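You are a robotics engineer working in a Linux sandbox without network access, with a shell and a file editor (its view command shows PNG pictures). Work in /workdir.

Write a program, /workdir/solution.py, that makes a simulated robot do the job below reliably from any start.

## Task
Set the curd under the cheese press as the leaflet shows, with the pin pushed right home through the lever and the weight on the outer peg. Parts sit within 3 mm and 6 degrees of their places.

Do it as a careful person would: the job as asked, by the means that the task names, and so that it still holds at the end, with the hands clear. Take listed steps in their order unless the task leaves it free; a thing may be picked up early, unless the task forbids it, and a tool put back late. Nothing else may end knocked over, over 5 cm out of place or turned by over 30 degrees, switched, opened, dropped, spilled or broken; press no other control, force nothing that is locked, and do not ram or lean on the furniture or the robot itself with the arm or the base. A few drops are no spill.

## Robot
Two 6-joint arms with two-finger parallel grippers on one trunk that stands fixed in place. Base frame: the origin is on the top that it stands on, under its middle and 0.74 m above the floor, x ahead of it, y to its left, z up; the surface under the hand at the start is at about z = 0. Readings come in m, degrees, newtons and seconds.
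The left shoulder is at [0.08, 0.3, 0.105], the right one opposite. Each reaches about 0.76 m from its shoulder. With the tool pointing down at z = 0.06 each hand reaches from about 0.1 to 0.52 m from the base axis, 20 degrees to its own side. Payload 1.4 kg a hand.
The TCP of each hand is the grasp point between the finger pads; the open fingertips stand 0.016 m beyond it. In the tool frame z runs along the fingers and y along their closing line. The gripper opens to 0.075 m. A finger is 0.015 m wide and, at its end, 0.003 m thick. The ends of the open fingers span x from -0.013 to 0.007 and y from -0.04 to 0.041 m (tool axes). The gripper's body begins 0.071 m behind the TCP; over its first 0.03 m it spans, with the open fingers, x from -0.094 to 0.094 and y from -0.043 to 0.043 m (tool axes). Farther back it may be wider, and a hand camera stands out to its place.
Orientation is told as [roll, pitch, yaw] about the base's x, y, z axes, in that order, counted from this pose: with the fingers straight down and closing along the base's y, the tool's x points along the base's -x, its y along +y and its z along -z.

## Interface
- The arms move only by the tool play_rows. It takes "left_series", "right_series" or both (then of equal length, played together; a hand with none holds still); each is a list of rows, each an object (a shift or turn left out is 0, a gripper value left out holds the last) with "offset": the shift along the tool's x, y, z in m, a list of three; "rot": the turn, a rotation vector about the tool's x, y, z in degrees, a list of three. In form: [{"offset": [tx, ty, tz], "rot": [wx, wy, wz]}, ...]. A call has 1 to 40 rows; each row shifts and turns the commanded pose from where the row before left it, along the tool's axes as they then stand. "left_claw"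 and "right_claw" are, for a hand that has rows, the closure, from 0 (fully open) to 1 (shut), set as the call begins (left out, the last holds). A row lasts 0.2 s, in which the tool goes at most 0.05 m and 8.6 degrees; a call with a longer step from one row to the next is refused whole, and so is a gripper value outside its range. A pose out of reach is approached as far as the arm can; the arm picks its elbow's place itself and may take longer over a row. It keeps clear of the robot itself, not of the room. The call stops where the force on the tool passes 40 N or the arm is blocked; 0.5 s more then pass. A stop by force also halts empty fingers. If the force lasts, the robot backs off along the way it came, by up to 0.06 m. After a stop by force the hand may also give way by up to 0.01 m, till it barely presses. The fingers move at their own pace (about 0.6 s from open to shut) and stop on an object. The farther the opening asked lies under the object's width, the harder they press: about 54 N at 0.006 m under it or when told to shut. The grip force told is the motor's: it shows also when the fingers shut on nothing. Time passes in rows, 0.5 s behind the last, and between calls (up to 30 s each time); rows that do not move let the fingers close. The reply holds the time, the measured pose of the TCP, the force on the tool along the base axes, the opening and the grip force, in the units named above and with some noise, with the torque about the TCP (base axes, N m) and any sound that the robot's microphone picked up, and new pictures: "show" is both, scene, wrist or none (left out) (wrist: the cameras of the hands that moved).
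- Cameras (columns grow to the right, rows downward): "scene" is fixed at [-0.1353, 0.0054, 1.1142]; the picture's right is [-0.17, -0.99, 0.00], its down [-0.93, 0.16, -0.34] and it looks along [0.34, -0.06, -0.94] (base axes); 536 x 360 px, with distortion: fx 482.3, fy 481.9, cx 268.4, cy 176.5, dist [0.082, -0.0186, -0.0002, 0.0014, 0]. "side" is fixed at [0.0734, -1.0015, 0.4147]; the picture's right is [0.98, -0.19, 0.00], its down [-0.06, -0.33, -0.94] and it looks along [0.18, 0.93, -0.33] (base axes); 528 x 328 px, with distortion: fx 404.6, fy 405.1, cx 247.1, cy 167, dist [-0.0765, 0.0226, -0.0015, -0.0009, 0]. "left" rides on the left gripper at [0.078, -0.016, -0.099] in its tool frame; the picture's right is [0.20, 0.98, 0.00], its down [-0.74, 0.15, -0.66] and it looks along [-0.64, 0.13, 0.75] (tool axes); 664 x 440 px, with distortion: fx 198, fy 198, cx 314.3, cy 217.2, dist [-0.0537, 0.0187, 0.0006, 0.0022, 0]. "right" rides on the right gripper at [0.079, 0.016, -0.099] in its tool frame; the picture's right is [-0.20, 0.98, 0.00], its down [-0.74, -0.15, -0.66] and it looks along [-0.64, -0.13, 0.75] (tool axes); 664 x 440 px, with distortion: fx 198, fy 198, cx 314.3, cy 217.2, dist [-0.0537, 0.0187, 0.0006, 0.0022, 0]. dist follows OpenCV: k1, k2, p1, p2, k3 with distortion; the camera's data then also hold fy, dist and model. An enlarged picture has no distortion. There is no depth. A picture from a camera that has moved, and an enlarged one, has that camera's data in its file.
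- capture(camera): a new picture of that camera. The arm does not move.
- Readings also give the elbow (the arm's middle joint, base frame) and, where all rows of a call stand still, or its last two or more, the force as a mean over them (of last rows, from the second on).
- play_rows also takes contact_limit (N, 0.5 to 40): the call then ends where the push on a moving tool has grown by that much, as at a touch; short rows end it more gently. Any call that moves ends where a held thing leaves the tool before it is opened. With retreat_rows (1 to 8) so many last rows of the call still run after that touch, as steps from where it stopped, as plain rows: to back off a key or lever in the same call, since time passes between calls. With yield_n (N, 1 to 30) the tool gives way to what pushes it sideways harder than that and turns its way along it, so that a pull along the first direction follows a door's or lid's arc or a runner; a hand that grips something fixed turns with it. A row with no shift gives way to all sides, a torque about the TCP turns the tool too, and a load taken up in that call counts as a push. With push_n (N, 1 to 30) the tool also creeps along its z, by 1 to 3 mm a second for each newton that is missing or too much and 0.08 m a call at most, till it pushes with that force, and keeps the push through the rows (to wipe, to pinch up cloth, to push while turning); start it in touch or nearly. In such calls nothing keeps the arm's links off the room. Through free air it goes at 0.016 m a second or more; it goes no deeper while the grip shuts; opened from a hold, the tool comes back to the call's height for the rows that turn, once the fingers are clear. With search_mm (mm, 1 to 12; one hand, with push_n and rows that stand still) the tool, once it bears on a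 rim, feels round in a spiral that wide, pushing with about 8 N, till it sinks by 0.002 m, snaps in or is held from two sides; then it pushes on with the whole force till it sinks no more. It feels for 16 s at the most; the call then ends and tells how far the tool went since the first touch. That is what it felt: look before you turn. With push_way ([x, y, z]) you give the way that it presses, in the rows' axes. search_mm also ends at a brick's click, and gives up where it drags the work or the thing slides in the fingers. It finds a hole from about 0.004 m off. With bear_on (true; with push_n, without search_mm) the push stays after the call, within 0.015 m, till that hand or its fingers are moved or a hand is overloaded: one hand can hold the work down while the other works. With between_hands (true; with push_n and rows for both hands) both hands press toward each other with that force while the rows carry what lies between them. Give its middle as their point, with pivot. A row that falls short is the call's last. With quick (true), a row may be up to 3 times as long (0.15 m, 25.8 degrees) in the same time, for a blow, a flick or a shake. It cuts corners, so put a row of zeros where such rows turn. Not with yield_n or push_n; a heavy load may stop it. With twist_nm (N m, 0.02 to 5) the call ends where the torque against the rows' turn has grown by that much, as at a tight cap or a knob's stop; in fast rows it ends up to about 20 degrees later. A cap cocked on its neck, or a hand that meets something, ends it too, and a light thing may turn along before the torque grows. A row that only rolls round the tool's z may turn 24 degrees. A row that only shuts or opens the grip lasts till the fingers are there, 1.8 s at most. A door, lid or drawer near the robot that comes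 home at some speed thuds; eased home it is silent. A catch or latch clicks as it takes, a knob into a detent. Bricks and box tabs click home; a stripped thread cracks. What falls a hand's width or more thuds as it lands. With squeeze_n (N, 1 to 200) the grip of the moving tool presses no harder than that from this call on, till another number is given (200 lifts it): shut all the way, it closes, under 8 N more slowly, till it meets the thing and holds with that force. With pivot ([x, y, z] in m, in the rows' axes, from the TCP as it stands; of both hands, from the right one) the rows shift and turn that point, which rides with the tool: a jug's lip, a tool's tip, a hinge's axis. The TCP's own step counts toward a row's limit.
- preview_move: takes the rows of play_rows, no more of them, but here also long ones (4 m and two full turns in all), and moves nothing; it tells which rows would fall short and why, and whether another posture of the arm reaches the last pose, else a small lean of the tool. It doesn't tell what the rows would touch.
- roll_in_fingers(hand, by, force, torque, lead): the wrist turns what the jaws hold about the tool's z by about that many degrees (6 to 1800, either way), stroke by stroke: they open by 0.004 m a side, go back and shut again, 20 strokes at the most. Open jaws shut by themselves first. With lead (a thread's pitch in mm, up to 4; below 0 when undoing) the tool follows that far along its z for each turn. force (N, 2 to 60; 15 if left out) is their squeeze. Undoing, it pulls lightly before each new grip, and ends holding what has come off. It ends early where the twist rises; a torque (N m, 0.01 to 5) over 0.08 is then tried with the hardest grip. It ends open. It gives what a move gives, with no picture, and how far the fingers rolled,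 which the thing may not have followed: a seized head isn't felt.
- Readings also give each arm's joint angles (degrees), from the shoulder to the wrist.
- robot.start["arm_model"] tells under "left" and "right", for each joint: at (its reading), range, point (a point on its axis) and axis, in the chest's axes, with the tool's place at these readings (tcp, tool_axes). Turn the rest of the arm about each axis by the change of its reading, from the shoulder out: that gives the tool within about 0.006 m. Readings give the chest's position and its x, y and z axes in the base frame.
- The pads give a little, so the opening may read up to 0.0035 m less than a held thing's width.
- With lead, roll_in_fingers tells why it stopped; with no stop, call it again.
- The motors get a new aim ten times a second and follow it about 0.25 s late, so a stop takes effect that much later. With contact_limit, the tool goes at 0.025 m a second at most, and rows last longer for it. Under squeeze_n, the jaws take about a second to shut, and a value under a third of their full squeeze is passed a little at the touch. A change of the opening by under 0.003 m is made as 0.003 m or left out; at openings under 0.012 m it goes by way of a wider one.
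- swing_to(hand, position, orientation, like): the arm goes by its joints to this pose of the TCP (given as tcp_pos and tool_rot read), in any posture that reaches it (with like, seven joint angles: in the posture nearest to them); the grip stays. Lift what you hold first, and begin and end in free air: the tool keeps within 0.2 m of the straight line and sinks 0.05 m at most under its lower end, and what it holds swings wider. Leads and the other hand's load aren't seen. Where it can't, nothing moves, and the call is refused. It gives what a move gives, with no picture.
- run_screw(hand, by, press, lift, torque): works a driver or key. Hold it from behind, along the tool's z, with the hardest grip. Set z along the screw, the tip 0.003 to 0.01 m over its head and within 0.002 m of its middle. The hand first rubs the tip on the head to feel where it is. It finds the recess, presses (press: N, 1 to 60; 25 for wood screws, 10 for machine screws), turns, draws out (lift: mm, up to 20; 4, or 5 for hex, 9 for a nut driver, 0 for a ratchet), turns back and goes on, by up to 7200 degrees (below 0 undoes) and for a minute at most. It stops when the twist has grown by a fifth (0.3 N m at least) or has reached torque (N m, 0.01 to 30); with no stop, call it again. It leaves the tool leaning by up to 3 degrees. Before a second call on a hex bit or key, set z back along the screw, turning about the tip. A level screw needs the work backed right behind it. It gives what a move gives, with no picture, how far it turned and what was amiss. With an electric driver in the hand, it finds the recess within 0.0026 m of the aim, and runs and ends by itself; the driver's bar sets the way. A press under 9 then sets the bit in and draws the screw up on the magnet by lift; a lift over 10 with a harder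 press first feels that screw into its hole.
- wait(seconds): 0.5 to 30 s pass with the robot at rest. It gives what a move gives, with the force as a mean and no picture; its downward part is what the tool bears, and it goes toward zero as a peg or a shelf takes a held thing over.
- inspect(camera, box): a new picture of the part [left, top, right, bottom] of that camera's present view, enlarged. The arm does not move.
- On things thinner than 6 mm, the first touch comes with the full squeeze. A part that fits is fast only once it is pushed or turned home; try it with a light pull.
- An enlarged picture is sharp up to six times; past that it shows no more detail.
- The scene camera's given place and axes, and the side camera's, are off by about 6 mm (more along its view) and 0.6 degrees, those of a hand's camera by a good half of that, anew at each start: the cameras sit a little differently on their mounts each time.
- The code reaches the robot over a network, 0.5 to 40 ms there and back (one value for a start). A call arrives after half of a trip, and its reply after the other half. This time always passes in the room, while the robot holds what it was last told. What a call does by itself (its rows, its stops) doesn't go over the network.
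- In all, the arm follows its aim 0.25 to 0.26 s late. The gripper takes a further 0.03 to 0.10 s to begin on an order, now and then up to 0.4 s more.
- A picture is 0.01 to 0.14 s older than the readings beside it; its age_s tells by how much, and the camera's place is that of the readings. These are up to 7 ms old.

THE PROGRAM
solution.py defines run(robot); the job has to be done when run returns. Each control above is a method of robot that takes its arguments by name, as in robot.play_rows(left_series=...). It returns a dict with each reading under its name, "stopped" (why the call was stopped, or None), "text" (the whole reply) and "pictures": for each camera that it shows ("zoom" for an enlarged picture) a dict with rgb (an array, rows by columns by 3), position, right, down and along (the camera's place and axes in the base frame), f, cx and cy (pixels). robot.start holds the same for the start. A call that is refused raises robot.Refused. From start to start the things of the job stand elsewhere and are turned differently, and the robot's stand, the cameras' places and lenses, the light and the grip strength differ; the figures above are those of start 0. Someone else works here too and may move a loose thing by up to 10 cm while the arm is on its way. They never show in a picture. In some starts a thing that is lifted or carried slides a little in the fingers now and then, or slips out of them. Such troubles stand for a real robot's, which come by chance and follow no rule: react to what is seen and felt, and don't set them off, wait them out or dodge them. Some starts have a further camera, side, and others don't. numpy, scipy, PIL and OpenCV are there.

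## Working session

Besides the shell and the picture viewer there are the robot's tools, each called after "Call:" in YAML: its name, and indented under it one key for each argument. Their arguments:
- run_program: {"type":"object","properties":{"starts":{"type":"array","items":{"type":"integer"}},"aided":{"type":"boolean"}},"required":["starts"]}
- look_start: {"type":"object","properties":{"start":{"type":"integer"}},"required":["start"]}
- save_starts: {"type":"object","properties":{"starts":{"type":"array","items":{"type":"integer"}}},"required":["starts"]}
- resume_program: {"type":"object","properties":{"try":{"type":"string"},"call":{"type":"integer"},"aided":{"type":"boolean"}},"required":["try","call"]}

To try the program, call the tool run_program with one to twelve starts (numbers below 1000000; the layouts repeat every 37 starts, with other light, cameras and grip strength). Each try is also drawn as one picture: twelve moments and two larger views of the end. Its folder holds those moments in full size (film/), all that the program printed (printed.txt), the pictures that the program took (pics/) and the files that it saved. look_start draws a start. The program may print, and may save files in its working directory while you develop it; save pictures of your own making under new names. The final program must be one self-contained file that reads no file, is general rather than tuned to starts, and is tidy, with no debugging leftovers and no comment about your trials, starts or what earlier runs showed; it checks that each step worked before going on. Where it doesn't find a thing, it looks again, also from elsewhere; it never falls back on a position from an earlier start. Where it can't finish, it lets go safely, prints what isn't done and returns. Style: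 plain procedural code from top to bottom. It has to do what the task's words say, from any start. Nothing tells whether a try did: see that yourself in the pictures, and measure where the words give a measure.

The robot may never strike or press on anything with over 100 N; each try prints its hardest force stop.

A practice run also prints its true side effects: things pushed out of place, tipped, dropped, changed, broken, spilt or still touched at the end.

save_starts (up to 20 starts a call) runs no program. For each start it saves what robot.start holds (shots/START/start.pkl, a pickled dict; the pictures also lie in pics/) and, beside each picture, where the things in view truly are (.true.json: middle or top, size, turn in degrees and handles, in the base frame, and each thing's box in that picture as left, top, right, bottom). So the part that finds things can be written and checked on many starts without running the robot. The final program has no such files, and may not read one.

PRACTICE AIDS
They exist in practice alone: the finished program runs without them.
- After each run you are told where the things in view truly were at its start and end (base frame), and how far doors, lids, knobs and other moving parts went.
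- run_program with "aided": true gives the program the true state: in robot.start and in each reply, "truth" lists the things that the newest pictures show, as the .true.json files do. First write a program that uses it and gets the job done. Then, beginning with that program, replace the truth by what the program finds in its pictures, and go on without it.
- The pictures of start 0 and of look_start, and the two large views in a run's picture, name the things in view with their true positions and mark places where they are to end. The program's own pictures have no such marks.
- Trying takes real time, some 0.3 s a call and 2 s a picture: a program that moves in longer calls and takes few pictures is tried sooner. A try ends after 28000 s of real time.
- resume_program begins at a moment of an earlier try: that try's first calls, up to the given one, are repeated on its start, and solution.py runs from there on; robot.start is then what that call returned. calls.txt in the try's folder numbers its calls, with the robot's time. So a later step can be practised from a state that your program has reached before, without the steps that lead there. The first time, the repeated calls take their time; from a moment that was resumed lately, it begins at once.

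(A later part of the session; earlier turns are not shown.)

```bash
cd /workdir; sed -n 520,1020p solution.py
```

```text
def edge_field(view, blur):
    """Direction of the picture's edges (doubled angle), with their contrast levelled."""
    key = ("field", blur)
    if key not in view["cache"]:
        fine = max(0.8, blur / 4)
        light, xx, yy, xy = view["log"].mean(2), 0, 0, 0
        for k in range(4):
            image = cv2.GaussianBlur(2 * (view["log"][..., k] - light) if k < 3 else light, (0, 0), fine)
            dx, dy = [cv2.Sobel(image, cv2.CV_32F, *order, scale=fine / 4) for order in ((1, 0), (0, 1))]
            xx, yy, xy = xx + dx * dx, yy + dy * dy, xy + dx * dy
        field = np.dstack([xx - yy, 2 * xy]) / (xx + yy + 0.06 ** 2)[..., None]
        view["cache"][key] = cv2.GaussianBlur(field, (0, 0), blur) * (0.7 + 0.7 * blur / fine)
    return view["cache"][key]


def edge_match(view, pixel, normal, blur):
    field = sample(edge_field(view, float(np.round(np.clip(blur, 1, 12)))), pixel)
    value = field[..., 0] * (normal[:, 0] ** 2 - normal[:, 1] ** 2) + field[..., 1] * 2 * normal[:, 0] * normal[:, 1]
    return np.minimum(value, 1) * in_picture(view, pixel)


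def nearest_edges(view, pixel, normal, reach):
    """Offset to the best edge within reach along each normal, and how clear that edge is."""
    step = max(1, round(reach / 8))
    count = int(np.ceil(reach / step)) + 1
    if ("soft", step) not in view["cache"]:
        view["cache"]["soft", step] = cv2.GaussianBlur(view["log"], (0, 0), 0.7 * step)
    offsets = np.arange(-count - 1, count + 2)
    line = pixel[:, None] + step * offsets[:, None] * normal[:, None]
    beside = step * normal[:, None, ::-1] * (1, -1)
    profile = sum(sample(view["cache"]["soft", step], line + k * beside) for k in (-2, 0, 2)) / 3
    change = profile[:, 2:] - profile[:, :-2]
    light = change.mean(2)
    strength = np.sqrt(light ** 2 + 4 * ((change - light[..., None]) ** 2).sum(2))
    before, here, after = strength[:, :-2], strength[:, 1:-1], strength[:, 2:]
    offsets = offsets[2:-2]
    merit = ((here >= before) & (here > after)) * here / (here + 0.15) * np.exp(-0.5 * (offsets / (0.6 * count)) ** 2)
    best = np.arange(len(pixel)), merit.argmax(1)
    fraction = 0.5 * (before - after)[best] / np.minimum((before - 2 * here + after)[best], -1e-6)
    clear = (merit[best] > 0) * np.clip((here[best] - 0.025) / 0.1, 0, 1)
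    return (offsets[best[1]] + fraction.clip(-1, 1)) * step, clear


def fit_pose(shape, frame, view, others, prior, reaches):
    """Pull a shape onto the edges in a view, seeking them within ever shorter reaches (mm). The prior is a pose and its covariance.

    Gives the pose, what the edges alone tell of it (an information matrix), and the share of edges found.
    """
    stiff = np.linalg.inv(prior[1])
    for reach in np.array(reaches) * MM:
        points, pixel, normal, weight = outline(view, shape, frame, others)
        if len(points) < 8:
            return frame, np.zeros((6, 6)), 0
        sizes, (offset, clear) = pixel_sizes(view, points), np.zeros((2, len(points)))
        for size in np.unique(sizes):
            band = sizes == size
            offset[band], clear[band] = nearest_edges(view, pixel[band], normal[band], max(reach / size, 2))
        local, aim, noise = carry(inverse(frame), points), (pixel * normal).sum(1) + offset, np.maximum(0.6, reach / sizes / 2.5)
        for _ in range(3):
            points = carry(frame, local)
            error = (pixels(view, points) * normal).sum(1) - aim
            eye = (points - view["at"][:3, 3]) @ view["at"][:3, :3]
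            slope = view["f"] / eye[:, 2:] * np.c_[normal, -(normal * eye[:, :2]).sum(1) / eye[:, 2]] @ view["at"][:3, :3].T
            rows = np.c_[slope, np.cross(points - frame[:3, 3], slope)]
            trust = weight * clear / (1 + (error / noise) ** 2) ** 2 / noise ** 2 / 5
            told = rows.T @ (trust[:, None] * rows)
            frame = nudged(frame, -np.linalg.solve(told + stiff, rows.T @ (trust * error) + stiff @ gap_between(prior[0], frame)))
    found = (clear > 0.1) & (abs(error) < np.maximum(1, 0.35 * MM / sizes))
    return frame, told, weight @ found / max(weight.sum(), 20)


def plan_view(tiles, at, hiders):
    """Join a camera's enlarged pictures into one that looks straight down at the table, a millimetre a pixel."""
    eye, rows, columns = at[:3, 3], 900, 2000
    plan = pose(np.array([-Y, -X, -Z]).T, eye)
    picture = dict(f=eye[2] / MM, cx=columns / 2 - eye[1] / MM, cy=rows - 100 - eye[0] / MM)
    lens = np.array([[picture["f"], 0, picture["cx"]], [0, picture["f"], picture["cy"]], [0, 0, 1]])
    total, weight = np.zeros((rows, columns, 3), np.float32), np.full((rows, columns), 1e-6, np.float32)
    for tile in tiles:
        warp = lens @ plan[:3, :3].T @ at[:3, :3] @ np.linalg.inv([[tile["f"], 0, tile["cx"]], [0, tile["f"], tile["cy"]], [0, 0, 1]])
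        inside = cv2.distanceTransform(np.pad(np.ones(np.subtract(tile["rgb"].shape[:2], 4), np.uint8), 2), cv2.DIST_L1, 3)
        share = cv2.warpPerspective(inside, warp, (columns, rows))
        total += share[..., None] * cv2.warpPerspective(tile["rgb"], warp, (columns, rows), flags=cv2.INTER_CUBIC)
        weight += share
    total /= weight[..., None]
    picture["rgb"] = cv2.convertScaleAbs(total)
    return dict(make_view(picture, plan, hiders), covered=np.pad(weight[1:-1, 1:-1] > 3, 1).astype(np.uint8))


# ---------------------------------------------------------------- the arms as they really stand
# An arm's errors are its joint offsets, its joints' give under gravity, its camera's mount and its foot.

MASSES = [(1, (0, 0, 0.132), 1.47), (2, (-0.054, 0, 0.122), 0.98), (3, (0, 0, 0.05), 0.46), (4, (0, 0, 0), 0.35), (5, (0, 0, 0.07), 0.7)]
USUAL_ERRORS = np.r_[np.zeros(6), np.array([0, 0.03, 0.03, 0.45, 0.45, 0.45]) * DEG, np.zeros(12)]
ERROR_SPREAD = np.r_[np.array([0.5, 0.5, 0.5, 3, 3, 3]) * DEG, np.array([0.01, 0.05, 0.05, 0.25, 0.25, 0.25]) * DEG,
                     np.array([3, 3, 6]) * MM, [0.3 * DEG] * 3, np.array([10, 10, 4]) * MM, [0.1 * DEG] * 3]
OPEN = 75 * MM


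def gravity_torques(hand, q, load):
    frames, torques = link_frames(hand, q), np.zeros(np.shape(q))
    for link, point, mass in MASSES + [(6, (0, 0, 0), load)]:
        where = frames[link][..., :3, :3] @ point + frames[link][..., :3, 3]
        for j, (_, axis) in enumerate(LINKS[:link + 1]):
            lever, way = where - frames[j][..., :3, 3], frames[j][..., :3, axis]
            torques[..., j] += 9.81 * mass * (lever[..., 0] * way[..., 1] - lever[..., 1] * way[..., 0])
    return torques


def joint_errors(arm, q):
    return arm["errors"][:6] + arm["errors"][6:12] * gravity_torques(arm["hand"], q, arm["load"])


def foot_pose(arm):
    return shift(SHOULDER[arm["hand"]]) @ twist(arm["errors"][18:]) @ shift(-SHOULDER[arm["hand"]])


def true_frames(arm, q):
    """Where the links and the tool are when the joints read q."""
    foot = foot_pose(arm)
    return [foot @ frame for frame in link_frames(arm["hand"], q + joint_errors(arm, q))]


def camera_mount(arm):
    return MOUNT[arm["hand"]] @ twist(arm["errors"][12:18])


def tool_pose(arm):
    return true_frames(arm, arm["q"])[-1]


def joints_for(arm, tool):
    """The joint readings at which the tool really has these poses."""
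    true = solve_joints(arm["hand"], inverse(foot_pose(arm)) @ tool)
    return true - joint_errors(arm, true - joint_errors(arm, true))


def posture_for(arm, tool):
    """Like joints_for; but where a joint would pass its limit, the tool leans a little, with the pads in their place."""
    low, high = LIMITS[arm["hand"]]
    q = joints_for(arm, tool)
    for _ in range(4):
        leaning = true_frames(arm, q.clip(low, high))[-1][..., :3, :3]
        q = joints_for(arm, pose(leaning, (tool @ PADS)[..., :3, 3]) @ inverse(PADS))
    return q.clip(low, high)


def joint_room(arm, q):
    """How far a posture is from the joints' limits and from having the wrist over the base axis; negative out of reach."""
    low, high = LIMITS[arm["hand"]]
    slopes = np.cumsum(q[..., 1:4], -1)
    out = 0.02 + np.sin(slopes) @ (0.264, 0.245, 0.074) - 0.06 * np.cos(slopes[..., 1])
    return np.nan_to_num(np.minimum(np.minimum(q - low, high - q).min(-1), 4 * (out - 0.07)), nan=-1)


def gripper_solids(gap):
    return PALM + [solid for side in (1, -1) for solid in placed(FINGER_HULLS[side], shift(side * gap / 2 * Y))]


def finger_pair(gap):
    finger = FINGER_BALLS + np.multiply.outer(gap, (0, 0.5, 0, 0))[..., None, :]
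    return np.concatenate([finger, finger * (1, -1, 1, 1)], -2)


def gripper_balls(gap):
    return np.vstack([PALM_BALLS, finger_pair(gap)])


def arm_solids(arm):
    frames = true_frames(arm, arm["q"])
    solids = [COLUMNS[arm["hand"]]] + placed(gripper_solids(arm["gap"]), frames[-1])
    for link, balls in LINK_BALLS.items():
        ends = carry(frames[link], balls[[0, -1], :3])
        way = unit(ends[1] - ends[0]) * 0.03
        solids.append(rod_between(ends[0] - way, ends[1] + way, balls[:, 3].max()))
    return solids


def middle_of(name, frame):
    return carry(frame, [BODIES[name]["middle"]])[..., 0, :]


def thing_solids(cell, but=()):
    return [solid for name, frame in cell["things"].items() if name not in but for solid in placed(BODIES[name]["solids"], frame)]


def obstacles(cell, arm, but=()):
    """All that the arm must keep clear of."""
    others = [solid for other in cell["arms"].values() if other is not arm for solid in arm_solids(other)]
    return TRUNK + cell["walls"] + others + thing_solids(cell, but)


def ball_clearance(frames, balls, solids, horizon=0.06):
    """Least distance of the balls, in each of the frames, from the table and the solids, up to the horizon."""
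    centres = carry(frames, balls[..., :3])
    radii = np.broadcast_to(balls[..., 3], centres.shape[:-1])
    least = np.minimum(centres[..., 2] - radii, horizon).min(-1)
    middle = centres.mean(-2)
    reach = (np.linalg.norm(centres - middle[..., None, :], axis=-1) + radii).max(-1)
    for solid in solids:
        near = distance_to(solid, middle) - reach < least
        if near.any():
            least[near] = np.minimum(least[near], (distance_to(solid, centres[near]) - radii[near]).min(-1))
    return least


def link_clearance(frames, solids):
    return np.min([ball_clearance(frames[link], balls, solids) for link, balls in LINK_BALLS.items()], axis=0)


def own_clearance(frames, balls):
    """Clearance of balls that ride with the tool from the arm's own upper arm and from the arms' bases."""
    upper = distance_to(UPPER_ARM, carry(inverse(frames[1]) @ frames[-1], balls[..., :3]))
    bases = [distance_to(base, carry(frames[-1], balls[..., :3])) for base in BASES]
    return (np.min(bases + [upper], axis=0) - balls[..., 3]).min(-1)


def load_balls(name, grip):
    """The skin of a part in the tool's frame, as balls without size."""
    return np.pad(carry(grip, BODIES[name]["skin"]), ((0, 0), (0, 1)))


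def clearance(arm, q, solids):
    """Clearance of the arm, with what it holds, in each of the postures."""
    frames = true_frames(arm, q)
    balls = gripper_balls(arm["gap"])
    if arm["held"]:
        balls = np.vstack([balls, load_balls(arm["held"], arm["grip"])])
    return np.min([link_clearance(frames, solids), own_clearance(frames, balls), ball_clearance(frames[-1], balls, solids)], axis=0)


# ---------------------------------------------------------------- moving

JOINT_REACH = np.array([0.35, 0.45, 0.4, 0.27, 0.2, 0.15])
JOINT_SIGNS = {hand: np.array([sign, 1, 1, 1, sign, sign]) for hand, sign in zip(HANDS, (-1, 1))}
READY = np.radians([0, -20, 90, 60, 0, 0])
# The way from ready to leaning back out of the scene camera's view; its rows straddle the base axis.
LEANING_BACK = np.linspace(READY, np.radians([0, -65, 52, 70, 0, 0]), 13)


def note_readings(cell, reply):
    for hand, arm in cell["arms"].items():
        if hand + "_tcp_pos" in reply:
            arm.update(read=read_tool(reply, hand), gap=reply[hand + "_finger_gap"], force=np.array(reply[hand + "_contact_force"]))
            rough = np.radians(np.delete(reply[hand + "_joint angles"], 2) - (0, 0, 0, 0, 90, 0)) * JOINT_SIGNS[hand]
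            exact = solve_joints(hand, arm["read"])
            arm["q"] = exact if abs(exact - rough).max() < DEG else rough


def rows_through(arm, tools):
    tools = np.concatenate([[arm["read"]], tools])
    return [dict(offset=step[:3].tolist(), rot=np.degrees(step[3:]).tolist()) for step in untwist(inverse(tools[:-1]) @ tools[1:])]


def play(cell, arm, tools, **options):
    """Take the tool through poses, given as the arm reads them. Tells why it stopped, if it did."""
    rows = rows_through(arm, tools)
    for batch in batches(len(rows), 40):
        reply = cell["robot"].play_rows(**{arm["hand"] + "_series": rows[batch]}, **options)
        note_readings(cell, reply)
        if reply["stopped"]:
            return reply["stopped"]
    return None


def robot_agrees(cell, arm, tool):
    """Ask the robot whether it would take the tool to this pose, or would keep it off its own body."""
    q = np.linspace(arm["q"], posture_for(arm, tool), 21)[1:]
    text = cell["robot"].preview_move(**{arm["hand"] + "_series": rows_through(arm, link_frames(arm["hand"], q)[-1])})["text"]
    return "no clear posture" not in text or f"{len(q)} (" not in text


def play_joints(cell, arm, corners, pace=0.04, **options):
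    """Go along straight lines in joint space, at most the pace in a row, easing in and out."""
    corners = np.vstack([arm["q"], corners])
    fine = np.vstack([np.linspace(a, b, 40)[1:] for a, b in zip(corners, corners[1:])])
    fine = np.vstack([arm["q"], fine])
    tools = link_frames(arm["hand"], fine)[-1]
    steps = untwist(inverse(tools[:-1]) @ tools[1:])
    effort = np.maximum(np.linalg.norm(steps[:, :3], axis=1) / pace, np.linalg.norm(steps[:, 3:], axis=1) / min(7.5 * DEG, 4 * pace))
    effort = np.r_[0, np.cumsum(effort + 1e-9)]
    beats = np.arange(int(effort[-1]) + 3)
    speeds = np.minimum(np.minimum(beats + 1, beats[::-1] + 1) / 3, 1)
    marks = np.cumsum(speeds) / speeds.sum() * effort[-1]
    rows = np.stack([np.interp(marks, effort, joint) for joint in fine.T], -1)
    return play(cell, arm, link_frames(arm["hand"], rows)[-1], **options)


def expect_free(cell, stopped):
    if stopped:
        cell["upset"] = True
        raise Trouble(stopped)


def straight_way(start, end, pace, turning):
    """Evenly spaced poses on from one pose to another."""
    gap = gap_between(start, end)
    count = int(max(np.linalg.norm(gap[:3]) / pace, np.linalg.norm(gap[3:]) / turning)) + 1
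    return nudged(start, np.linspace(0, 1, count + 1)[1:, None] * gap)


def lean_over(cell, arm, postures):
    """Go on from the nearest of these postures to the last. Tells if the arm got there."""
    tools = link_frames(arm["hand"], postures)[-1]
    for _ in range(10):
        nearest = miss(tools, arm["read"]).argmin()
        if nearest == len(tools) - 1:
            return True
        play(cell, arm, np.concatenate([straight_way(arm["read"], tools[nearest], 0.045, 8 * DEG), tools[nearest + 1:]]))
    return False


def joint_distance(a, b):
    return np.linalg.norm((a - b) * JOINT_REACH, axis=-1)


def lift_toward_ready(q, share):
    return q + share * (READY - q) * (0, 1, 1, 1, 1, 0)


def shortest_free_way(nodes, free):
    """The corners of the shortest free way from the first posture to the second, through any of the others, or None."""
    lengths, checked = joint_distance(nodes[:, None], nodes) + 0.02, set()
    for _ in range(400):
        before = dijkstra(lengths, indices=1, return_predecessors=True)[1]
        if before[0] < 0:
            break
        route = [0]
        while route[-1] != 1:
            route.append(before[route[-1]])
        for a, b in zip(route, route[1:]):
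            if (a, b) not in checked and not free(np.linspace(nodes[a], nodes[b], 2 + int(lengths[a, b] / 0.012))).all():
                lengths[a, b] = lengths[b, a] = 0
                break
            checked.add((a, b))
        else:
            return nodes[route[1:]]
    return None


def find_path(cell, arm, goal):
    """Corners of a short way through joint space that keeps clear of everything."""
    solids, ends = obstacles(cell, arm), np.array([arm["q"], goal])
    full_margin = 18 * MM if arm["calibrated"] else 45 * MM
    at_ends = clearance(arm, ends, solids)

    def free(q):
        need = np.minimum(at_ends - 3 * MM + recovery * joint_distance(q[:, None], ends), share * full_margin).min(1)
        return (clearance(arm, q, solids) > need) & (joint_room(arm, q) > min(2 * DEG, joint_room(arm, ends).min() - DEG))

    between = np.linspace(*ends, 5)
    raised = [joints_for(arm, shift(rise * Z) @ true_frames(arm, q)[-1]) for q in between for rise in (0.03, 0.06, 0.1, 0.15)]
    folded = np.array([lift_toward_ready(q, fold) for q in between for fold in (0.15, 0.3, 0.5, 0.75, 1)])
    for share, recovery, scatter in ((1, 0.2, 20), (1, 0.1, 30), (1, 0.04, 12), (1, 0.04, 40), (0.6, 0.04, 20), (0.3, 0.04, 12)):
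        nodes = np.vstack([raised, folded, np.repeat(folded, 4, 0) + cell["dice"].normal(0, scatter * DEG, (4 * len(folded), 6))])
        nodes = nodes[joint_room(arm, nodes) > 3 * DEG]
        corners = shortest_free_way(np.vstack([ends, nodes[free(nodes)]]), free)
        if corners is not None:
            return corners
    raise Trouble(f"the {arm['hand']} arm has no free way")


def stand_up(cell, arm):
    if arm["q"][1] < -35 * DEG and joint_room(arm, arm["q"]) < -0.2:
        lean_over(cell, arm, LEANING_BACK[::-1])


def travel(cell, arm, goal):
    """Go through free air to a posture."""
    stand_up(cell, arm)
    for _ in range(3):
        expect_free(cell, play_joints(cell, arm, find_path(cell, arm, goal), 0.025 if arm["held"] else 0.04))
        if joint_distance(arm["q"], goal) < 0.03:
            return
    raise Trouble(f"the {arm['hand']} arm does not get where it should")


def parked(arm):
    return joint_distance(arm["q"], LEANING_BACK[-1]) < 0.05


def park(cell, arm):
    for _ in range(0 if parked(arm) else 3):
        travel(cell, arm, READY)
        if lean_over(cell, arm, LEANING_BACK):
            return


def make_way(cell, arm):
    for other in cell["arms"].values():
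        if other is not arm:
            park(cell, other)


def glide(cell, arm, tool, pace=0.012, **options):
    """Move the tool along a straight line, as far as the arm reaches. Tells why it stopped, if it did."""
    tools = straight_way(tool_pose(arm), tool, pace, 4 * DEG)
    tools = tools[np.logical_and.accumulate(joint_room(arm, joints_for(arm, tools)) > -7 * DEG)]
    return play(cell, arm, link_frames(arm["hand"], posture_for(arm, tools))[-1], **options) if len(tools) else None


def miss(frame, goal):
    """How far a pose is from its goal, counting a degree as a millimetre."""
    angle = np.arccos((((frame[..., :3, :3] * goal[..., :3, :3]).sum((-1, -2)) - 1) / 2).clip(-1, 1))
    return np.hypot(np.linalg.norm(frame[..., :3, 3] - goal[..., :3, 3], axis=-1), angle * MM / DEG)


def settle(cell, arm, tool, tolerance):
    """Bring the tool to a pose through free air, correcting for what the soft joints leave over."""
    attainable = true_frames(arm, posture_for(arm, tool))[-1]
    if not miss(attainable, tool) < 10 * MM:
        raise Trouble(f"the {arm['hand']} arm does not reach there")
    tool = attainable
    for _ in range(5):
        if miss(tool_pose(arm), tool) < tolerance:
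            break
        expect_free(cell, glide(cell, arm, tool))
    if miss(tool_pose(arm), tool) > 5 * MM:
        raise Trouble(f"the {arm['hand']} arm does not get where it should")


def feel_to(cell, arm, tool, limit, pace=0.004):
    """Move in a straight line until the pose is reached or something is in the way. Gives the distance left."""
    left = np.inf
    for _ in range(3):
        glide(cell, arm, tool, pace, contact_limit=limit)
        before, left = left, np.linalg.norm(gap_between(tool_pose(arm), tool)[:3])
        if left < 2 * MM or left > before - 1.5 * MM:
            break
    return left


def set_fingers(cell, arm, gap, squeeze=30):
    if gap == 0 or abs(gap - arm["gap"]) > 3 * MM:
        closure = {arm["hand"] + "_claw": float(np.clip(1 - gap / OPEN, 0, 1))}
        play(cell, arm, np.array([arm["read"]] * (2 if gap else 4)), squeeze_n=squeeze, **closure)


def withdraw(cell, arm):
    glide(cell, arm, tool_pose(arm) @ shift(-0.045 * Z), 0.008)


# ---------------------------------------------------------------- finding things in a view

# Ranges of brightness, red over green and green over blue, as logarithms relative to the bare table.
COLOURS = {"wood": ((-1.6, 0.14, 0.14), (0.6, 0.42, 0.5)), "brass": ((-1.5, 0.05, 0.45), (0.8, 0.5, 1.8)),
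           "orange": ((-1, 0.35, 0.42), (0.4, 0.6, 0.8)), "red": ((-1.5, 0.5, -0.25), (0.4, 2, 0.3)),
           "cream": ((0, -0.1, 0.03), (1.4, 0.1, 0.16)), "white": ((0.15, -0.14, -0.14), (1.4, 0.08, 0.08)),
           "grey": ((-2.5, -0.1, -0.12), (1.2, 0.12, 0.1)), "black": ((-3, -0.12, -0.14), (-0.25, 0.12, 0.08))}
TABLE, PLACE_STEP = np.array([(-0.02, -0.95), (0.7, 0.95)]), 0.0035
ANY_WAY, FACING = np.arange(0, 360, 20) * DEG, np.arange(-110, -69, 20) * DEG


def lying(name, rot=np.eye(4), lift=0.0, spins=(0,)):
    """Poses of a thing, turned so and resting at that height, with its first solid over the origin."""
    key = (rot @ BODIES[name]["solids"][0]["at"])[:3, 3]
    rest = shift((-key[0], -key[1], lift - carry(rot, BODIES[name]["skin"])[:, 2].min())) @ rot
    return [turn(2, spin) @ rest for spin in spins]


USUAL_LIES = {name: lying(name) for name in ("dish", "mould", "follower", "rod", "weight", "slate")}
USUAL_LIES.update({name: lying(name, spins=FACING) for name in ("press", "leaflet", "cheeses")})
USUAL_LIES.update({name: lying(name, spins=ANY_WAY) for name in ("lever rest", "pin rest")})
USUAL_LIES["rod rest"] = lying("rod rest", spins=ANY_WAY[:5])
USUAL_LIES["curd"] = lying("curd") + lying("curd", lift=7 * MM) + lying("curd", turn(1, 13 * DEG), spins=ANY_WAY[::3])
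USUAL_LIES["pin"] = lying("pin", turn(1, 90 * DEG), spins=ANY_WAY)
USUAL_LIES["lever"] = lying("lever", lift=14 * MM, spins=ANY_WAY)
ODD_LIES = {
    "dish": lying("dish", turn(1, 11 * DEG), spins=ANY_WAY[::2]),
    "mould": lying("mould", turn(1, 90 * DEG), spins=ANY_WAY[:9]),
    "curd": lying("curd", turn(1, 90 * DEG), spins=ANY_WAY[:9]),
    "follower": lying("follower", DOWN) + sum([lying("follower", turn(1, tilt * DEG), spins=ANY_WAY) for tilt in (20, 90, 120)], []),
    "rod": lying("rod", DOWN) + lying("rod", lift=6 * MM) + lying("rod", turn(1, 83 * DEG), spins=ANY_WAY),
    "lever": sum([lying("lever", turn(*how), spins=ANY_WAY)
                  for how in ((0, 0), (0, 70 * DEG), (0, -70 * DEG), (0, 90 * DEG), (0, -90 * DEG), (1, 5 * DEG), (1, -5 * DEG))], []),
    "pin": lying("pin") + lying("pin", turn(1, 98 * DEG), spins=ANY_WAY) + lying("pin", turn(1, 90 * DEG), 13 * MM, ANY_WAY),
    "weight": lying("weight", DOWN) + lying("weight", turn(1, 90 * DEG), spins=ANY_WAY),
}
LEANING_LIES = {name: sum([lying(name, turn(1, tilt * DEG), spins=ANY_WAY if tilt % 180 else [0]) for tilt in range(0, most + 1, 10)], [])
                for name, most in dict(dish=50, mould=90, curd=90, follower=180, rod=180, pin=150, weight=180).items()}
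LEANING_LIES["lever"] = sum([lying("lever", turn(1, pitch) @ turn(0, roll), spins=ANY_WAY)
                             for pitch, roll in grid(span(8, 4), span(70, 35)) * DEG], [])
FOUND, SURE, BEYOND_DOUBT = 0.38, 0.55, 0.62


def table_colour(view, others):
    height, width = view["rgb"].shape[:2]
    pixel = grid(np.linspace(5, width - 5, 30), np.linspace(5, height - 5, 20))
    eye, rays = view["at"][:3, 3], rays_through(view, pixel)
    points = eye - rays * eye[2] / np.minimum(rays[:, 2:], -1e-3)
    bare = in_picture(view, pixel) & (abs(points[:, :2] - (0.3, 0)) < (0.4, 0.65)).all(1) & in_sight(eye, points, others + view["hiders"])
    return np.median(sample(view["log"], pixel[bare] if bare.sum() > 10 else pixel), axis=0)


def toned(view, reference):
    """The view with its colours told relative to the bare table's: as they show, and as they may be where it is burnt out."""
    tone = cv2.GaussianBlur(view["log"], (0, 0), 1.2)
    tone -= reference
    mix = np.array([[1 / 3, 1 / 3, 1 / 3], [1, -1, 0], [0, 1, -1]])
```

```bash
cd /workdir; sed -n 1020,1500p solution.py
```

```text
    mix = np.array([[1 / 3, 1 / 3, 1 / 3], [1, -1, 0], [0, 1, -1]])
    return dict(view, tone=cv2.transform(tone, mix), burnt=cv2.transform(tone + np.float32(0.1) * (view["rgb"] > 248), mix))


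def colour_mask(view, colour):
    if colour not in view["cache"]:
        view["cache"][colour] = cv2.inRange(view["tone"], *COLOURS[colour]) | cv2.inRange(view["burnt"], *COLOURS[colour])
    return view["cache"][colour] & view.get("possible", 255)


def colour_match(view, shape, frame, others):
    """The share of a shape's visible surface that has its colours, and the share of the shape that is in view."""
    eye, skin, others = view["at"][:3, 3], carry(frame, shape["skin"]), others + view["hiders"]
    corners = pixels(view, skin)
    shown = in_picture(view, corners) & in_sight(eye, skin + 2 * MM * unit(eye - skin), others)
    pixel = grid(*np.linspace(corners.min(0).clip(0), np.minimum(corners.max(0), view["rgb"].shape[1::-1]), 36).T)
    rays = rays_through(view, pixel)
    depths = np.array([ray_depth(solid, eye, rays, 0.5 * MM) for solid in placed(shape["solids"], frame)])
    hit = np.isfinite(depths.min(0)) & in_picture(view, pixel)
    hit[hit] = in_sight(eye, eye + rays[hit] * (depths.min(0)[hit, None] - 2 * MM), others)
    right = np.concatenate([sample(colour_mask(view, solid["colour"]), pixel[hit & (depths.argmin(0) == k)])
                            for k, solid in enumerate(shape["solids"]) if solid["colour"]])
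    return right.sum() / 255 / max(len(right), 1), shown.mean()


def scan(view, shape, seed, frames, others, blur):
    """How well the shape's edges match the view at each of the poses near the seed."""
    points, _, normal, weight = outline(view, shape, seed, others)
    if len(points) < 8:
        return np.zeros(len(frames))
    few = np.linspace(0, len(points) - 1, min(len(points), 70)).round().astype(int)
    sizes, local, total = pixel_sizes(view, points[few]), carry(inverse(seed), points), np.zeros(len(frames))
    for size in np.unique(sizes):
        band = few[sizes == size]
        for batch in batches(len(frames), 1000):
            total[batch] += edge_match(view, pixels(view, carry(frames[batch], local[band])), normal[band], blur / size) @ weight[band]
    return total / max(weight[few].sum(), 20)


def spun(shape, seed, places, step, half_turn):
    """The seed pose with its first solid moved to each of the places, and spun a little about it."""
    key = (seed @ shape["solids"][0]["at"])[:3, 3]
    reach = np.linalg.norm((carry(seed, shape["skin"]) - key)[:, :2], axis=1).max()
    spins = turn(2, span(half_turn, 1.5 * step / reach)) @ shift(-key) @ seed
    return (shift(places)[:, None] @ spins).reshape(-1, 4, 4)


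def depths_over(solids, places, height, way, inset=0.0):
    """How far it is to the nearest solid, straight up or down from this height over each place."""
    starts, depths = np.pad(places, ((0, 0), (0, 1)), constant_values=height), np.full(len(places), np.inf)
    for solid in solids:
        near = np.linalg.norm(places - solid["at"][:2, 3], axis=1) < solid["size"] - inset
        depths[near] = np.minimum(depths[near], ray_depth(solid, starts[near], way, inset) - inset)
    return depths


def relief(solids):
    """The height of the things on the table, as an image with a pixel for each step of the search."""
    columns, rows = np.ceil((TABLE[1] - TABLE[0]) / PLACE_STEP).astype(int)
    places = grid(range(rows), range(columns))[:, ::-1] * PLACE_STEP + TABLE[0]
    return (0.12 - depths_over(solids, places, 0.12, -Z, -MM)).clip(0).reshape(rows, columns).astype(np.float32)


def height_at(ground, places):
    return sample(ground, (places - TABLE[0]) / PLACE_STEP)


def perches(name, lie, places, ground):
    """The places, with heights, at which a part that lies so is borne at both its ends."""
    skin = carry(lie, BODIES[name]["skin"])
    below = grid(*[np.arange(low, high, PLACE_STEP) for low, high in zip(skin.min(0)[:2], skin.max(0)[:2])])
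    underside = depths_over(placed(BODIES[name]["solids"], lie), below, 0, Z)
    ahead = (below - middle_of(name, lie)[:2]) @ (lie[:3, 0] if name == "lever" else np.cross(lie[:3, 1], Z))[:2]
    lifts = []
    for half in (ahead > 0, ahead <= 0):
        half &= np.isfinite(underside)
        lifts.append(np.concatenate([(height_at(ground, some[:, None] + below[half]) - underside[half]).max(1)
                                     for some in np.array_split(places, 1 + len(places) // 2000)]))
    lift = np.maximum(*lifts)
    return np.c_[places, lift][(abs(lifts[0] - lifts[1]) < 4 * MM) & (lift < 0.1)]


def backdrop(view, points, others):
    """A discount for points that show against a known thing, whose edges may deceive."""
    eye = view["at"][:3, 3]
    behind = eye + (points - eye) * (eye[2] - MM) / np.maximum(eye[2] - points[:, 2:], 0.02)
    return np.where(in_sight(eye, behind, others + view["hiders"]), 1, 0.7)


def candidates(view, name, lies, places, others, step, ground):
    """The best-matching poses, spread over the places, where the thing's colour shows."""
    shape, eye = BODIES[name], view["at"][:3, 3]
    key_solid = shape["solids"][0]
    mask = cv2.blur(colour_mask(view, key_solid["colour"]), (9, 9))
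    found, free = [], {}
    for lie in lies:
        height = round((lie @ key_solid["at"])[2, 3], 3)
        if height not in free or ground is not None:
            keys = height * Z + (np.pad(places, ((0, 0), (0, 1))) if ground is None else perches(name, lie, places, ground))
            keys = keys[(sample(mask, pixels(view, keys)) > 100) & in_picture(view, pixels(view, keys))]
            keys = keys[in_sight(eye, keys, others + view["hiders"], -2 * MM)]
            free[height] = keys, backdrop(view, keys, others)
        keys, discount = free[height]
        patches = keys // (0.2 * eye[2]) @ (1, 100, 10000)
        for patch in np.unique(patches):
            here = patches == patch
            seed = shift(np.r_[keys[here, :2].mean(0), keys[here, 2].max() - height]) @ lie
            frames = spun(shape, seed, keys[here], step, 9 * DEG * (len(lies) > 1))
            scores = scan(view, shape, seed, frames, others, 0.7 * step).reshape(here.sum(), -1) * discount[here, None]
            for _ in range(3 if len(lies) == 1 else 1):
                found.append((scores.max(), frames[scores.argmax()].copy()))
                scores[np.linalg.norm(keys[here] - keys[here][scores.max(1).argmax()], axis=1) < 0.015] = -1
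    found.sort(key=lambda item: -item[0])
    clear = [frame for score, frame in found[:40 + len(lies) // 4] if score > -1 and not overlaps(name, frame, others)]
    return clear[:16 if len(lies) == 1 else 8 + len(lies) // 8]


def merit(view, name, frame, others, share):
    """How sure it is that the thing lies so, from 0 to 1."""
    shape = BODIES[name]
    colours, shown = colour_match(view, shape, frame, others)
    edges = scan(view, shape, frame, frame[None], others, MM)[0]
    discount = backdrop(view, carry(frame, shape["skin"]), others).mean()
    return (share + max(edges, 0)) / 2 * min(1, 0.2 + 1.3 * colours) * min(1, 0.3 + 0.9 * shown) * discount


def overlaps(name, frame, others):
    """Whether a thing would be partly inside another."""
    skin = carry(frame, BODIES[name]["skin"])
    near = [solid for solid in others if distance_to(solid, frame[:3, 3]) < 2 * BODIES[name]["size"]]
    depth = np.min([distance_to(solid, skin) for solid in near] + [np.ones(len(skin))], axis=0)
    return depth.min() < -6 * MM or (depth < -0.5 * MM).mean() > 0.15


def search(view, name, lies, places, others, step=PLACE_STEP, ground=None):
    """Search for a thing that lies in one of these ways at one of the places, on the table or the given ground.

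    Gives the best find's merit and pose.
    """
    shape, best, leeway = BODIES[name], (0, None), 1 if ground is None else 2.5
    for frame in candidates(view, name, lies, places, others, step, ground):
        key = (frame @ shape["solids"][0]["at"])[:3, 3]
        around = span(2 * step, step / 3)
        frames = spun(shape, frame, key + grid(around, around, [0]), step / 3, 2 * step / shape["size"])
        frame = frames[scan(view, shape, frame, frames, others, step / 4).argmax()]
        prior = frame, spread(np.array([5, 5, 1.5 * leeway]) * MM, np.array([2 * leeway, 2 * leeway, 5]) * DEG)
        frame, _, share = fit_pose(shape, frame, view, others, prior, (2, 1.5, 1) + (1, 1) * (ground is not None))
        best = max(best, (merit(view, name, frame, others, share), frame), key=lambda item: item[0])
    return best


def search_any_way(view, name, places, others):
    """Search for a thing as it usually lies; failing that, as it may lie after a fall, and then on other things or against them."""
    best = search(view, name, USUAL_LIES[name], places, others)
    if name in ODD_LIES and best[0] < SURE:
        worth, frame = search(view, name, ODD_LIES[name], places, others)
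        best = max(best, (0.9 * worth, frame), key=lambda find: find[0])
    if name in ODD_LIES and best[0] < 0.5:
        ground, mask = relief(others), colour_mask(view, BODIES[name]["solids"][0]["colour"])
        uneven = height_at(cv2.dilate(ground, np.ones((1 + 2 * int(BODIES[name]["size"] / PLACE_STEP),) * 2)), places) > 0
        coloured = np.any([sample(mask, pixels(view, np.pad(places, ((0, 0), (0, 1))) + z * Z))
                           for z in np.arange(0.01, 0.12, 0.01)], axis=0)
        worth, frame = search(view, name, LEANING_LIES[name], places[uneven & coloured], others, ground=ground)
        best = max(best, (0.9 * worth, frame), key=lambda find: find[0])
    return best


def refit(view, name, frame, others):
    """Fit a thing anew that is about where it was thought to be. Gives its merit, its pose and the share of its edges found."""
    shape, tilts = BODIES[name], span(1, 1) * 4 * MM / BODIES[name]["size"]
    turns = grid([0], span(6, 2) * DEG, span(4, 2) * DEG) if name == "lever" else grid(tilts, tilts, [0])
    turned = frame @ shift(shape["middle"]) @ twist(np.pad(turns, ((0, 0), (3, 0)))) @ shift(-shape["middle"])
    starts, fits = [frame], []
    for height in span(0.014, 0.007):
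        frames = shift(grid(span(0.012, 0.002), span(0.012, 0.002), [height]))[:, None] @ turned
        above = carry(turned, shape["skin"])[..., 2].min(1) + height > -5 * MM
        if above.any():
            scores = scan(view, shape, frame, frames[:, above].reshape(-1, 4, 4), others, 1.5 * MM).reshape(len(frames), -1)
            starts.append(frames[:, above].reshape(-1, 4, 4)[(scores - 0.2 * abs(turns[above]).sum(1)).argmax()])
    for start in starts:
        prior = start, spread_at(start, start @ shift(shape["middle"]), spread((4 * MM, 4 * MM, 3 * MM), 3 * DEG))
        fitted, _, share = fit_pose(shape, start, view, others, prior, (4, 3, 2, 1.5, 1, 0.7))
        fits.append((merit(view, name, fitted, others, share) * (1 if start is frame else 0.95), fitted, share))
    return max(fits, key=lambda fit: fit[0])


# ---------------------------------------------------------------- the scene camera

SEARCH_ORDER = ("leaflet", "cheeses", "dish", "curd", "lever", "follower", "pin", "slate", "weight", "mould",
                "pin rest", "rod rest", "lever rest", "rod")
# The room that the arms may use, about the press.
WALLS = [block((450, -900, 0), (650, 900, 900)), block((-700, 680, 0), (650, 900, 900)), block((-700, -950, 0), (650, -750, 900))]


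def robot_solids(cell):
    return TRUNK + [solid for arm in cell["arms"].values() for solid in arm_solids(arm)]


def table_places(step, middle=0.0, half=1.0):
    """Places all over the table, or over a stretch of it round about some y."""
    places = grid(*[np.arange(low, high, step) for low, high in TABLE.T])
    return places[abs(places[:, 1] - middle) < half]


def work_places(cell, step):
    return table_places(step, cell["things"]["press"][1, 3], 0.66)


def scene_tiles(cell):
    """Enlarged pictures from the scene camera that cover the table."""
    robot, picture = cell["robot"], cell["robot"].start["pictures"]["scene"]
    view = make_view(picture, cell["scene"], [])
    pixel = pixels(view, np.pad(table_places(0.02), ((0, 0), (0, 1))))
    pixel = pixel[in_picture(view, pixel)]
    size = np.array(picture["rgb"].shape[1::-1])
    tile = size * 1.1 * MM / pixel_sizes(view, 0.3 * X)
    low, high = pixel.min(0), pixel.max(0)
    counts = np.ceil((high - low) / tile / 0.95).astype(int)
    tiles = []
    for corner in grid(*[np.linspace(low[k], high[k] - tile[k], counts[k]) for k in (0, 1)]):
        if ((pixel > corner) & (pixel < corner + tile)).all(1).sum() > 3:
            box = np.r_[corner - 4, corner + tile + 4].clip(0, np.tile(size, 2)).round().astype(int).tolist()
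            tiles.append(robot.inspect(camera="scene", box=box)["pictures"]["zoom"])
    return tiles


def table_view(cell, tiles):
    view = plan_view(tiles, cell["scene"], robot_solids(cell))
    return toned(view, table_colour(view, thing_solids(cell)))


def levelled(frame):
    """The pose set upright on the table."""
    return shift(frame[:3, 3] * (1, 1, 0)) @ turn(2, np.arctan2(frame[1, 0], frame[0, 0]))


def tidy_pose(name, frame):
    """A turned part's pose with its y axis level, and quite upright if it nearly is."""
    if name == "lever" or name not in ODD_LIES:
        return frame
    axis, middle = frame[:3, 2], BODIES[name]["middle"]
    if abs(axis[2]) > np.cos(3 * DEG):
        axis = Z * np.sign(axis[2])
    rot = turn(2, np.arctan2(axis[1], axis[0])) @ turn(1, np.arccos(axis[2]))
    return shift(middle_of(name, frame)) @ rot @ shift(-middle)


def find_press(cell, view):
    """Find the press, and correct the scene camera so that the press stands level and the arms' feet are where they belong."""
    worth, press = search(view, "press", USUAL_LIES["press"], table_places(0.008, half=0.65), [], 0.008)
    if worth < 0.25:
        raise Trouble("the press is not to be seen")
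    doubt = spread((0.01, 0.01, 0.015), np.array([0.7, 0.7, 3]) * DEG)
    fits = [fit_pose(BODIES["press"], start, view, [], (start, doubt), (4, 3, 2, 2, 1, 1)) for start in press @ turn(2, span(6, 2) * DEG)]
    press = max(fits, key=lambda fit: fit[2])[0]
    mend = levelled(press) @ inverse(press)
    level = dict(view, at=mend @ view["at"], hiders=MAST + [solid for arm in cell["arms"].values() for solid in arm_solids(arm)])
    nudges = grid(span(0.045, 0.002), span(0.045, 0.002), [0], [0], [0], span(1.2 * DEG, 0.3 * DEG))
    feet = twist(nudges[(scan(level, FEET, np.eye(4), twist(nudges), [], 2 * MM) - 150 * nudges[:, 5] ** 2).argmax()])
    feet, _, share = fit_pose(FEET, feet, level, [], (feet, spread((0.01, 0.01, 1e-5), (1e-5, 1e-5, 0.3 * DEG))), (3, 2, 1))
    if share > 0.4:
        mend = inverse(feet) @ mend
    cell["scene"] = mend @ cell["scene"]
    cell["things"]["press"] = levelled(mend @ press)
    cell["walls"] = placed(WALLS, shift(cell["things"]["press"][:3, 3]))


def credible(cell, name):
    """The merit that a find needs, which rises with each place where the thing was sought in vain."""
    return min(FOUND + 0.06 * len(cell["empty"].get(name, [])), SURE)


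def narrowed(view, name, tone, frame):
    """The view, marked with where a thing can be that an earlier one showed in this pose: there, or where something has changed."""
    mask = 255 - cv2.inRange(cv2.GaussianBlur(view["tone"] - tone, (0, 0), 1.5), (-0.13,) * 3, (0.13,) * 3)
    cv2.fillConvexPoly(mask, cv2.convexHull(pixels(view, carry(frame, BODIES[name]["skin"])).astype(np.int32)), 255)
    return dict(view, possible=cv2.dilate(mask, np.ones((15, 15))))


def find_things(cell, view, names):
    """Find these things anew; doubtful finds yield to sure ones. One that does not show is taken to be hidden where it was."""
    before, doubtful = {name: cell["things"].pop(name) for name in names if name in cell["things"]}, {}
    for name in names:
        places = work_places(cell, PLACE_STEP)
        for empty in cell["empty"].get(name, []):
            places = places[np.linalg.norm(places - empty[:2], axis=1) > 0.02]
        if "mould" in cell["things"] and "mould" not in cell["fitted"]:  # its many edges give false finds within it
            places = places[np.linalg.norm(places - middle_of("mould", cell["things"]["mould"])[:2], axis=1) > 0.036]
        sought = narrowed(view, name, *cell["last seen"][name]) if name in cell["last seen"] else view
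        worth, frame = search_any_way(sought, name, places, thing_solids(cell))
        if worth > BEYOND_DOUBT:
            cell["last seen"][name] = view["tone"], frame
        lever = cell["things"].get("lever")
        if name == "lever rest" and worth < SURE and lever is not None and abs(lever[2, 3] - 25 * MM) < 4 * MM:
            cell["things"][name] = levelled(lever @ shift(0.11 * X))  # it is hidden under the lever that it bears
        elif worth > credible(cell, name):
            (cell["things"] if worth > SURE else doubtful)[name] = tidy_pose(name, frame)
    for name, frame in doubtful.items():
        if not overlaps(name, frame, thing_solids(cell)):
            cell["things"][name] = frame
    for name, frame in before.items():
        cell["things"].setdefault(name, frame)


def survey(cell):
    """Lean both arms back, and find all that is not yet in the press."""
    for arm in cell["arms"].values():
        park(cell, arm)
    tiles = scene_tiles(cell)
    if "press" not in cell["things"]:
        find_press(cell, table_view(cell, tiles))
    view = table_view(cell, tiles)
    find_things(cell, view, [name for name in SEARCH_ORDER if name not in cell["fitted"]])


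# ---------------------------------------------------------------- the hands' cameras

CLEAR_RAY = unit(np.array([0, -0.4, 1]))


def ready_arms(cell):
    return [arm for arm in cell["arms"].values() if arm["calibrated"]]


def hand_view(cell, arm, points):
    """A picture from a hand's camera, enlarged so that it just shows the points."""
    lens, at = cell["robot"].start["pictures"][arm["hand"]], tool_pose(arm) @ camera_mount(arm)
    local = carry(inverse(at), points)
    flat = (local[:, :2] / np.maximum(local[:, 2:], 0.02)).clip(-1.8, 1.8)
    matrix = np.array([[lens["f"], 0, lens["cx"]], [0, lens["f"], lens["cy"]], [0, 0, 1]])
    size = np.array(lens["rgb"].shape[1::-1])
    pixel = cv2.projectPoints(np.pad(flat, ((0, 0), (0, 1)), constant_values=1), 0 * X, 0 * X, matrix, np.array(lens["dist"]))[0]
    pixel = pixel[:, 0].clip(0, size)
    half = size / 2 * np.clip(((np.ptp(pixel, axis=0) + 16) / size).max(), 1 / 6, 1)
    middle = ((pixel.min(0) + pixel.max(0)) / 2).clip(half, size - half)
    box = np.r_[middle - half, middle + half].round().astype(int).tolist()
    picture = cell["robot"].inspect(camera=arm["hand"], box=box)["pictures"]["zoom"]
    hiders = TRUNK + list(COLUMNS.values()) + placed(gripper_solids(max(arm["gap"], 0)), tool_pose(arm))
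    view = make_view(picture, at, hiders)
    if not arm["calibrated"]:
        arm["tones"].append(table_colour(view, thing_solids(cell)))
    return toned(view, np.median(arm["tones"], axis=0))


def surroundings(name, frame, margin):
    """Points that take in a thing with a margin round it."""
    return (carry(frame, BODIES[name]["skin"])[:, None] + margin * np.vstack([np.eye(3), -np.eye(3)])).reshape(-1, 3)


def visible_others(cell, arm, name):
    held = placed(BODIES[arm["held"]]["solids"], tool_pose(arm) @ arm["grip"]) if arm["held"] not in (None, name) else []
    return thing_solids(cell, [name]) + held


def camera_spread(view, frame, along, about):
    """Covariance of a thing's apparent pose, from that of the camera."""
    return spread_at(frame, view["at"], spread(along, about))


def sight_press(cell, arm, view, roughly):
    """Where the press appears to be in a hand's view, what the view tells of that, and the share of its edges found."""
    shape, press, others = BODIES["press"], cell["things"]["press"], visible_others(cell, arm, "press")
    if not roughly:
        prior = press, camera_spread(view, press, 1.2 * MM, 0.3 * DEG)
        return fit_pose(shape, press, view, others, prior, (4, 2.5, 1.5, 1, 1))
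    turns = np.pad(grid(span(8, 0.7), span(8, 0.7), span(7.5, 1.5)) * DEG, ((0, 0), (3, 0)))
    frames = view["at"] @ twist(turns) @ inverse(view["at"]) @ press
    frame = frames[scan(view, shape, press, frames, [], 3 * MM).argmax()]
    prior = frame, camera_spread(view, frame, 15 * MM, 3 * DEG)
    return fit_pose(shape, frame, view, [], prior, (10, 7, 5, 3, 2, 1.5, 1, 1))


def fit_errors(arm, press):
    """The arm's errors that best explain all its sightings of the press."""
    q, seen, weights = [np.array(column) for column in zip(*arm["sightings"])]

    def misfits(scaled):
        trial = dict(arm, errors=USUAL_ERRORS + scaled * ERROR_SPREAD, load=0)
        gaps = gap_between(press, true_frames(trial, q)[-1] @ camera_mount(trial) @ seen)
        return np.r_[(weights @ gaps[..., None]).ravel(), scaled]

    best = least_squares(misfits, (arm["errors"] - USUAL_ERRORS) / ERROR_SPREAD, loss="soft_l1", f_scale=2, max_nfev=15)
    arm["errors"] = USUAL_ERRORS + best.x * ERROR_SPREAD


def lookouts(cell, arm, point, near, far):
    """Free postures in which the hand's camera has the point in clear view; where these are few, also poorer ones."""
    toward = np.arctan2(*(point - SHOULDER[arm["hand"]])[1::-1])
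    q = cell["dice"].uniform([-55, -25, 35, 105, -45, -85], [55, 70, 145, 180, 45, 85], (30000, 6)) * DEG + (toward, 0, 0, 0, 0, 0)
    q[:, 3] -= q[:, 1] + q[:, 2]
    q = q[joint_room(arm, q) > 8 * DEG]
    cameras = true_frames(arm, q)[-1] @ camera_mount(arm)
    local = carry(inverse(cameras), [point])[:, 0]
    distance = np.linalg.norm(local, axis=1)
    aimed, steep = unit(local) @ CLEAR_RAY, (cameras[:, 2, 3] - point[2]) / distance
    for slack in (0, 0.04, 0.08, 0.12):
        options = q[(aimed > 0.95 - slack) & (distance > near) & (distance < far + slack) & (steep > 0.5 - 2 * slack)][:300]
        options = options[clearance(arm, options, obstacles(cell, arm)) > (0.03 if arm["calibrated"] else 0.055)]
        if len(options) > 5:
            break
    return options


def viewpoints(cell, arm, name, frame):
    """Two postures, unlike each other, from which the hand's camera sees a part well."""
    middle, near = middle_of(name, frame), 0.12 + 0.6 * BODIES[name]["size"]
    options = lookouts(cell, arm, middle, near, near + 0.12)[:60]
    eyes = (true_frames(arm, options)[-1] @ camera_mount(arm))[:, :3, 3]
    shown = np.array([in_sight(eye, carry(frame, BODIES[name]["skin"]), thing_solids(cell, [name])).mean() for eye in eyes])
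    end_on = (unit(eyes - middle) @ frame[:3, :3]) ** 2
    aspect = end_on[:, 2] * (1 - end_on[:, 2]) if name == "weight" else 1 - end_on @ ((0.9, 0, 0.4) if name == "lever" else (0, 0, 0.7))
    worth = shown * aspect / (1 + 0.5 * joint_distance(options, arm["q"]))
    for _ in range(min(2, len(options))):
        best = worth.argmax()
        yield options[best]
        worth *= np.where(np.linalg.norm(eyes - eyes[best], axis=1) < 0.08, 0.3, 1)


def calibrate(cell, arm):
    """Look at the press from postures as unlike each other as can be, and fit the arm's errors to what is seen."""
    press = cell["things"]["press"]
    middle = press[:3, 3] + 0.05 * Z
    options = lookouts(cell, arm, middle, 0.2, max(0.36, 0.75 * np.linalg.norm(middle - SHOULDER[arm["hand"]])))
    visited = [np.r_[np.median(options[:, 0]), READY[1:]]]
    for _ in range(14):
        unlike = np.linalg.norm((options[:, None] - visited) * (1.3, 1, 1, 1.3, 1.3, 0.8), axis=2).min(1)
        goal = options[unlike.argmin() if len(visited) == 1 else unlike.argmax()]
        visited.append(goal)
        travel(cell, arm, goal)
        view = hand_view(cell, arm, surroundings("press", press, 0.04 if len(arm["sightings"]) < 3 else 0.015))
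        frame, told, share = sight_press(cell, arm, view, True)
        if share > 0.5:
            doubt = np.linalg.inv(told + np.eye(6)) + camera_spread(view, frame, 0.3 * MM, 0.08 * DEG)
            arm["sightings"].append((arm["q"], inverse(view["at"]) @ frame, np.linalg.inv(np.linalg.cholesky(doubt))))
            fit_errors(arm, press)
        if len(arm["sightings"]) == 9:
            break
    if len(arm["sightings"]) < 4:
        raise Trouble(f"the {arm['hand']} hand's camera does not make out the press")
    arm["calibrated"] = True


def within_reach(places):
    return places[np.min([np.linalg.norm(places - SHOULDER[hand][:2], axis=1) for hand in HANDS], axis=0) < 0.66]


def search_near(cell, arm, name, point, radius):
    """Search the hand's view for a part round about a point. Gives the best find's merit and pose."""
    others, places = visible_others(cell, arm, name), within_reach(work_places(cell, PLACE_STEP))
    view = hand_view(cell, arm, point + grid([-radius, 0, radius], [-radius, 0, radius], [0, 0.04]))
    worth, frame = search_any_way(view, name, places[np.linalg.norm(places - point[:2], axis=1) < 1.15 * radius], others)
    if 0.3 < worth < BEYOND_DOUBT:  # an enlarged view tells a true find from a chance likeness
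        view = hand_view(cell, arm, surroundings(name, frame, 0.025))
        nearby = np.linalg.norm(places - middle_of(name, frame)[:2], axis=1) < 0.01 + BODIES[name]["size"]
        starts = frame, search_any_way(view, name, places[nearby], others)[1]
        worth, frame, _ = max((refit(view, name, start, others) for start in starts if start is not None), key=lambda fit: fit[0])
    return worth, frame


def label_shown(view, frame, others):
    """How much more than a plain surface the picture varies where the weight's label should show."""
    eye, normal = view["at"][:3, 3], frame[:3, 2]
    points = carry(frame @ turn(2, np.arange(360) * DEG), grid((9, 11, 13, 15), [0], [45]) * MM)
    pixel, facing = pixels(view, points), unit(eye - points) @ normal
    fine, coarse = [uniform_filter1d(sample(view["tone"], pixel)[..., 0], size, axis=0, mode="wrap") for size in (3, 21)]
    free = in_sight(eye, (points + MM * normal).reshape(-1, 3), others + view["hiders"], -2 * MM).reshape(facing.shape)
    beyond_plain = np.clip(5 * (facing - 0.15), 0, 1) * abs(fine - coarse) - np.clip(5 * (facing - 0.35), 0, 1) * 0.024
    return (free * in_picture(view, pixel) * beyond_plain).mean()


def chamfer_shown(view, frame):
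    """From -1 to 1, how clearly the mould's outer chamfer shows at its foot and not at its top. Its rows of holes serve as a ruler."""
    eye, heights = (inverse(frame) @ view["at"])[:3, 3], span(42, 0.1)
    spins = frame @ turn(2, np.arctan2(eye[1], eye[0]) + span(35, 1) * DEG)
    wall = sample(view["tone"], pixels(view, carry(spins, grid([30.1], [0], 35 + heights) * MM)))[..., 0]
    holes, steps = abs(wall - uniform_filter1d(wall, 21, axis=0)).mean(0), np.median(abs(np.gradient(wall, 0.1, axis=1)), axis=0)
    middles, scales = grid(span(2.5, 0.1), 1 + span(0.04, 0.004)).T[..., None]
    best = np.interp(middles + scales * grid(span(22.6, 11.3), span(1, 0.2)).sum(1), heights, holes).mean(1).argmax()
    foot, top = [np.interp(middles[best] + scales[best] * (end + span(0.2, 0.1)), heights, steps).mean() for end in (-34, 34)]
    return (foot - top) / (foot + top + 0.05)
```

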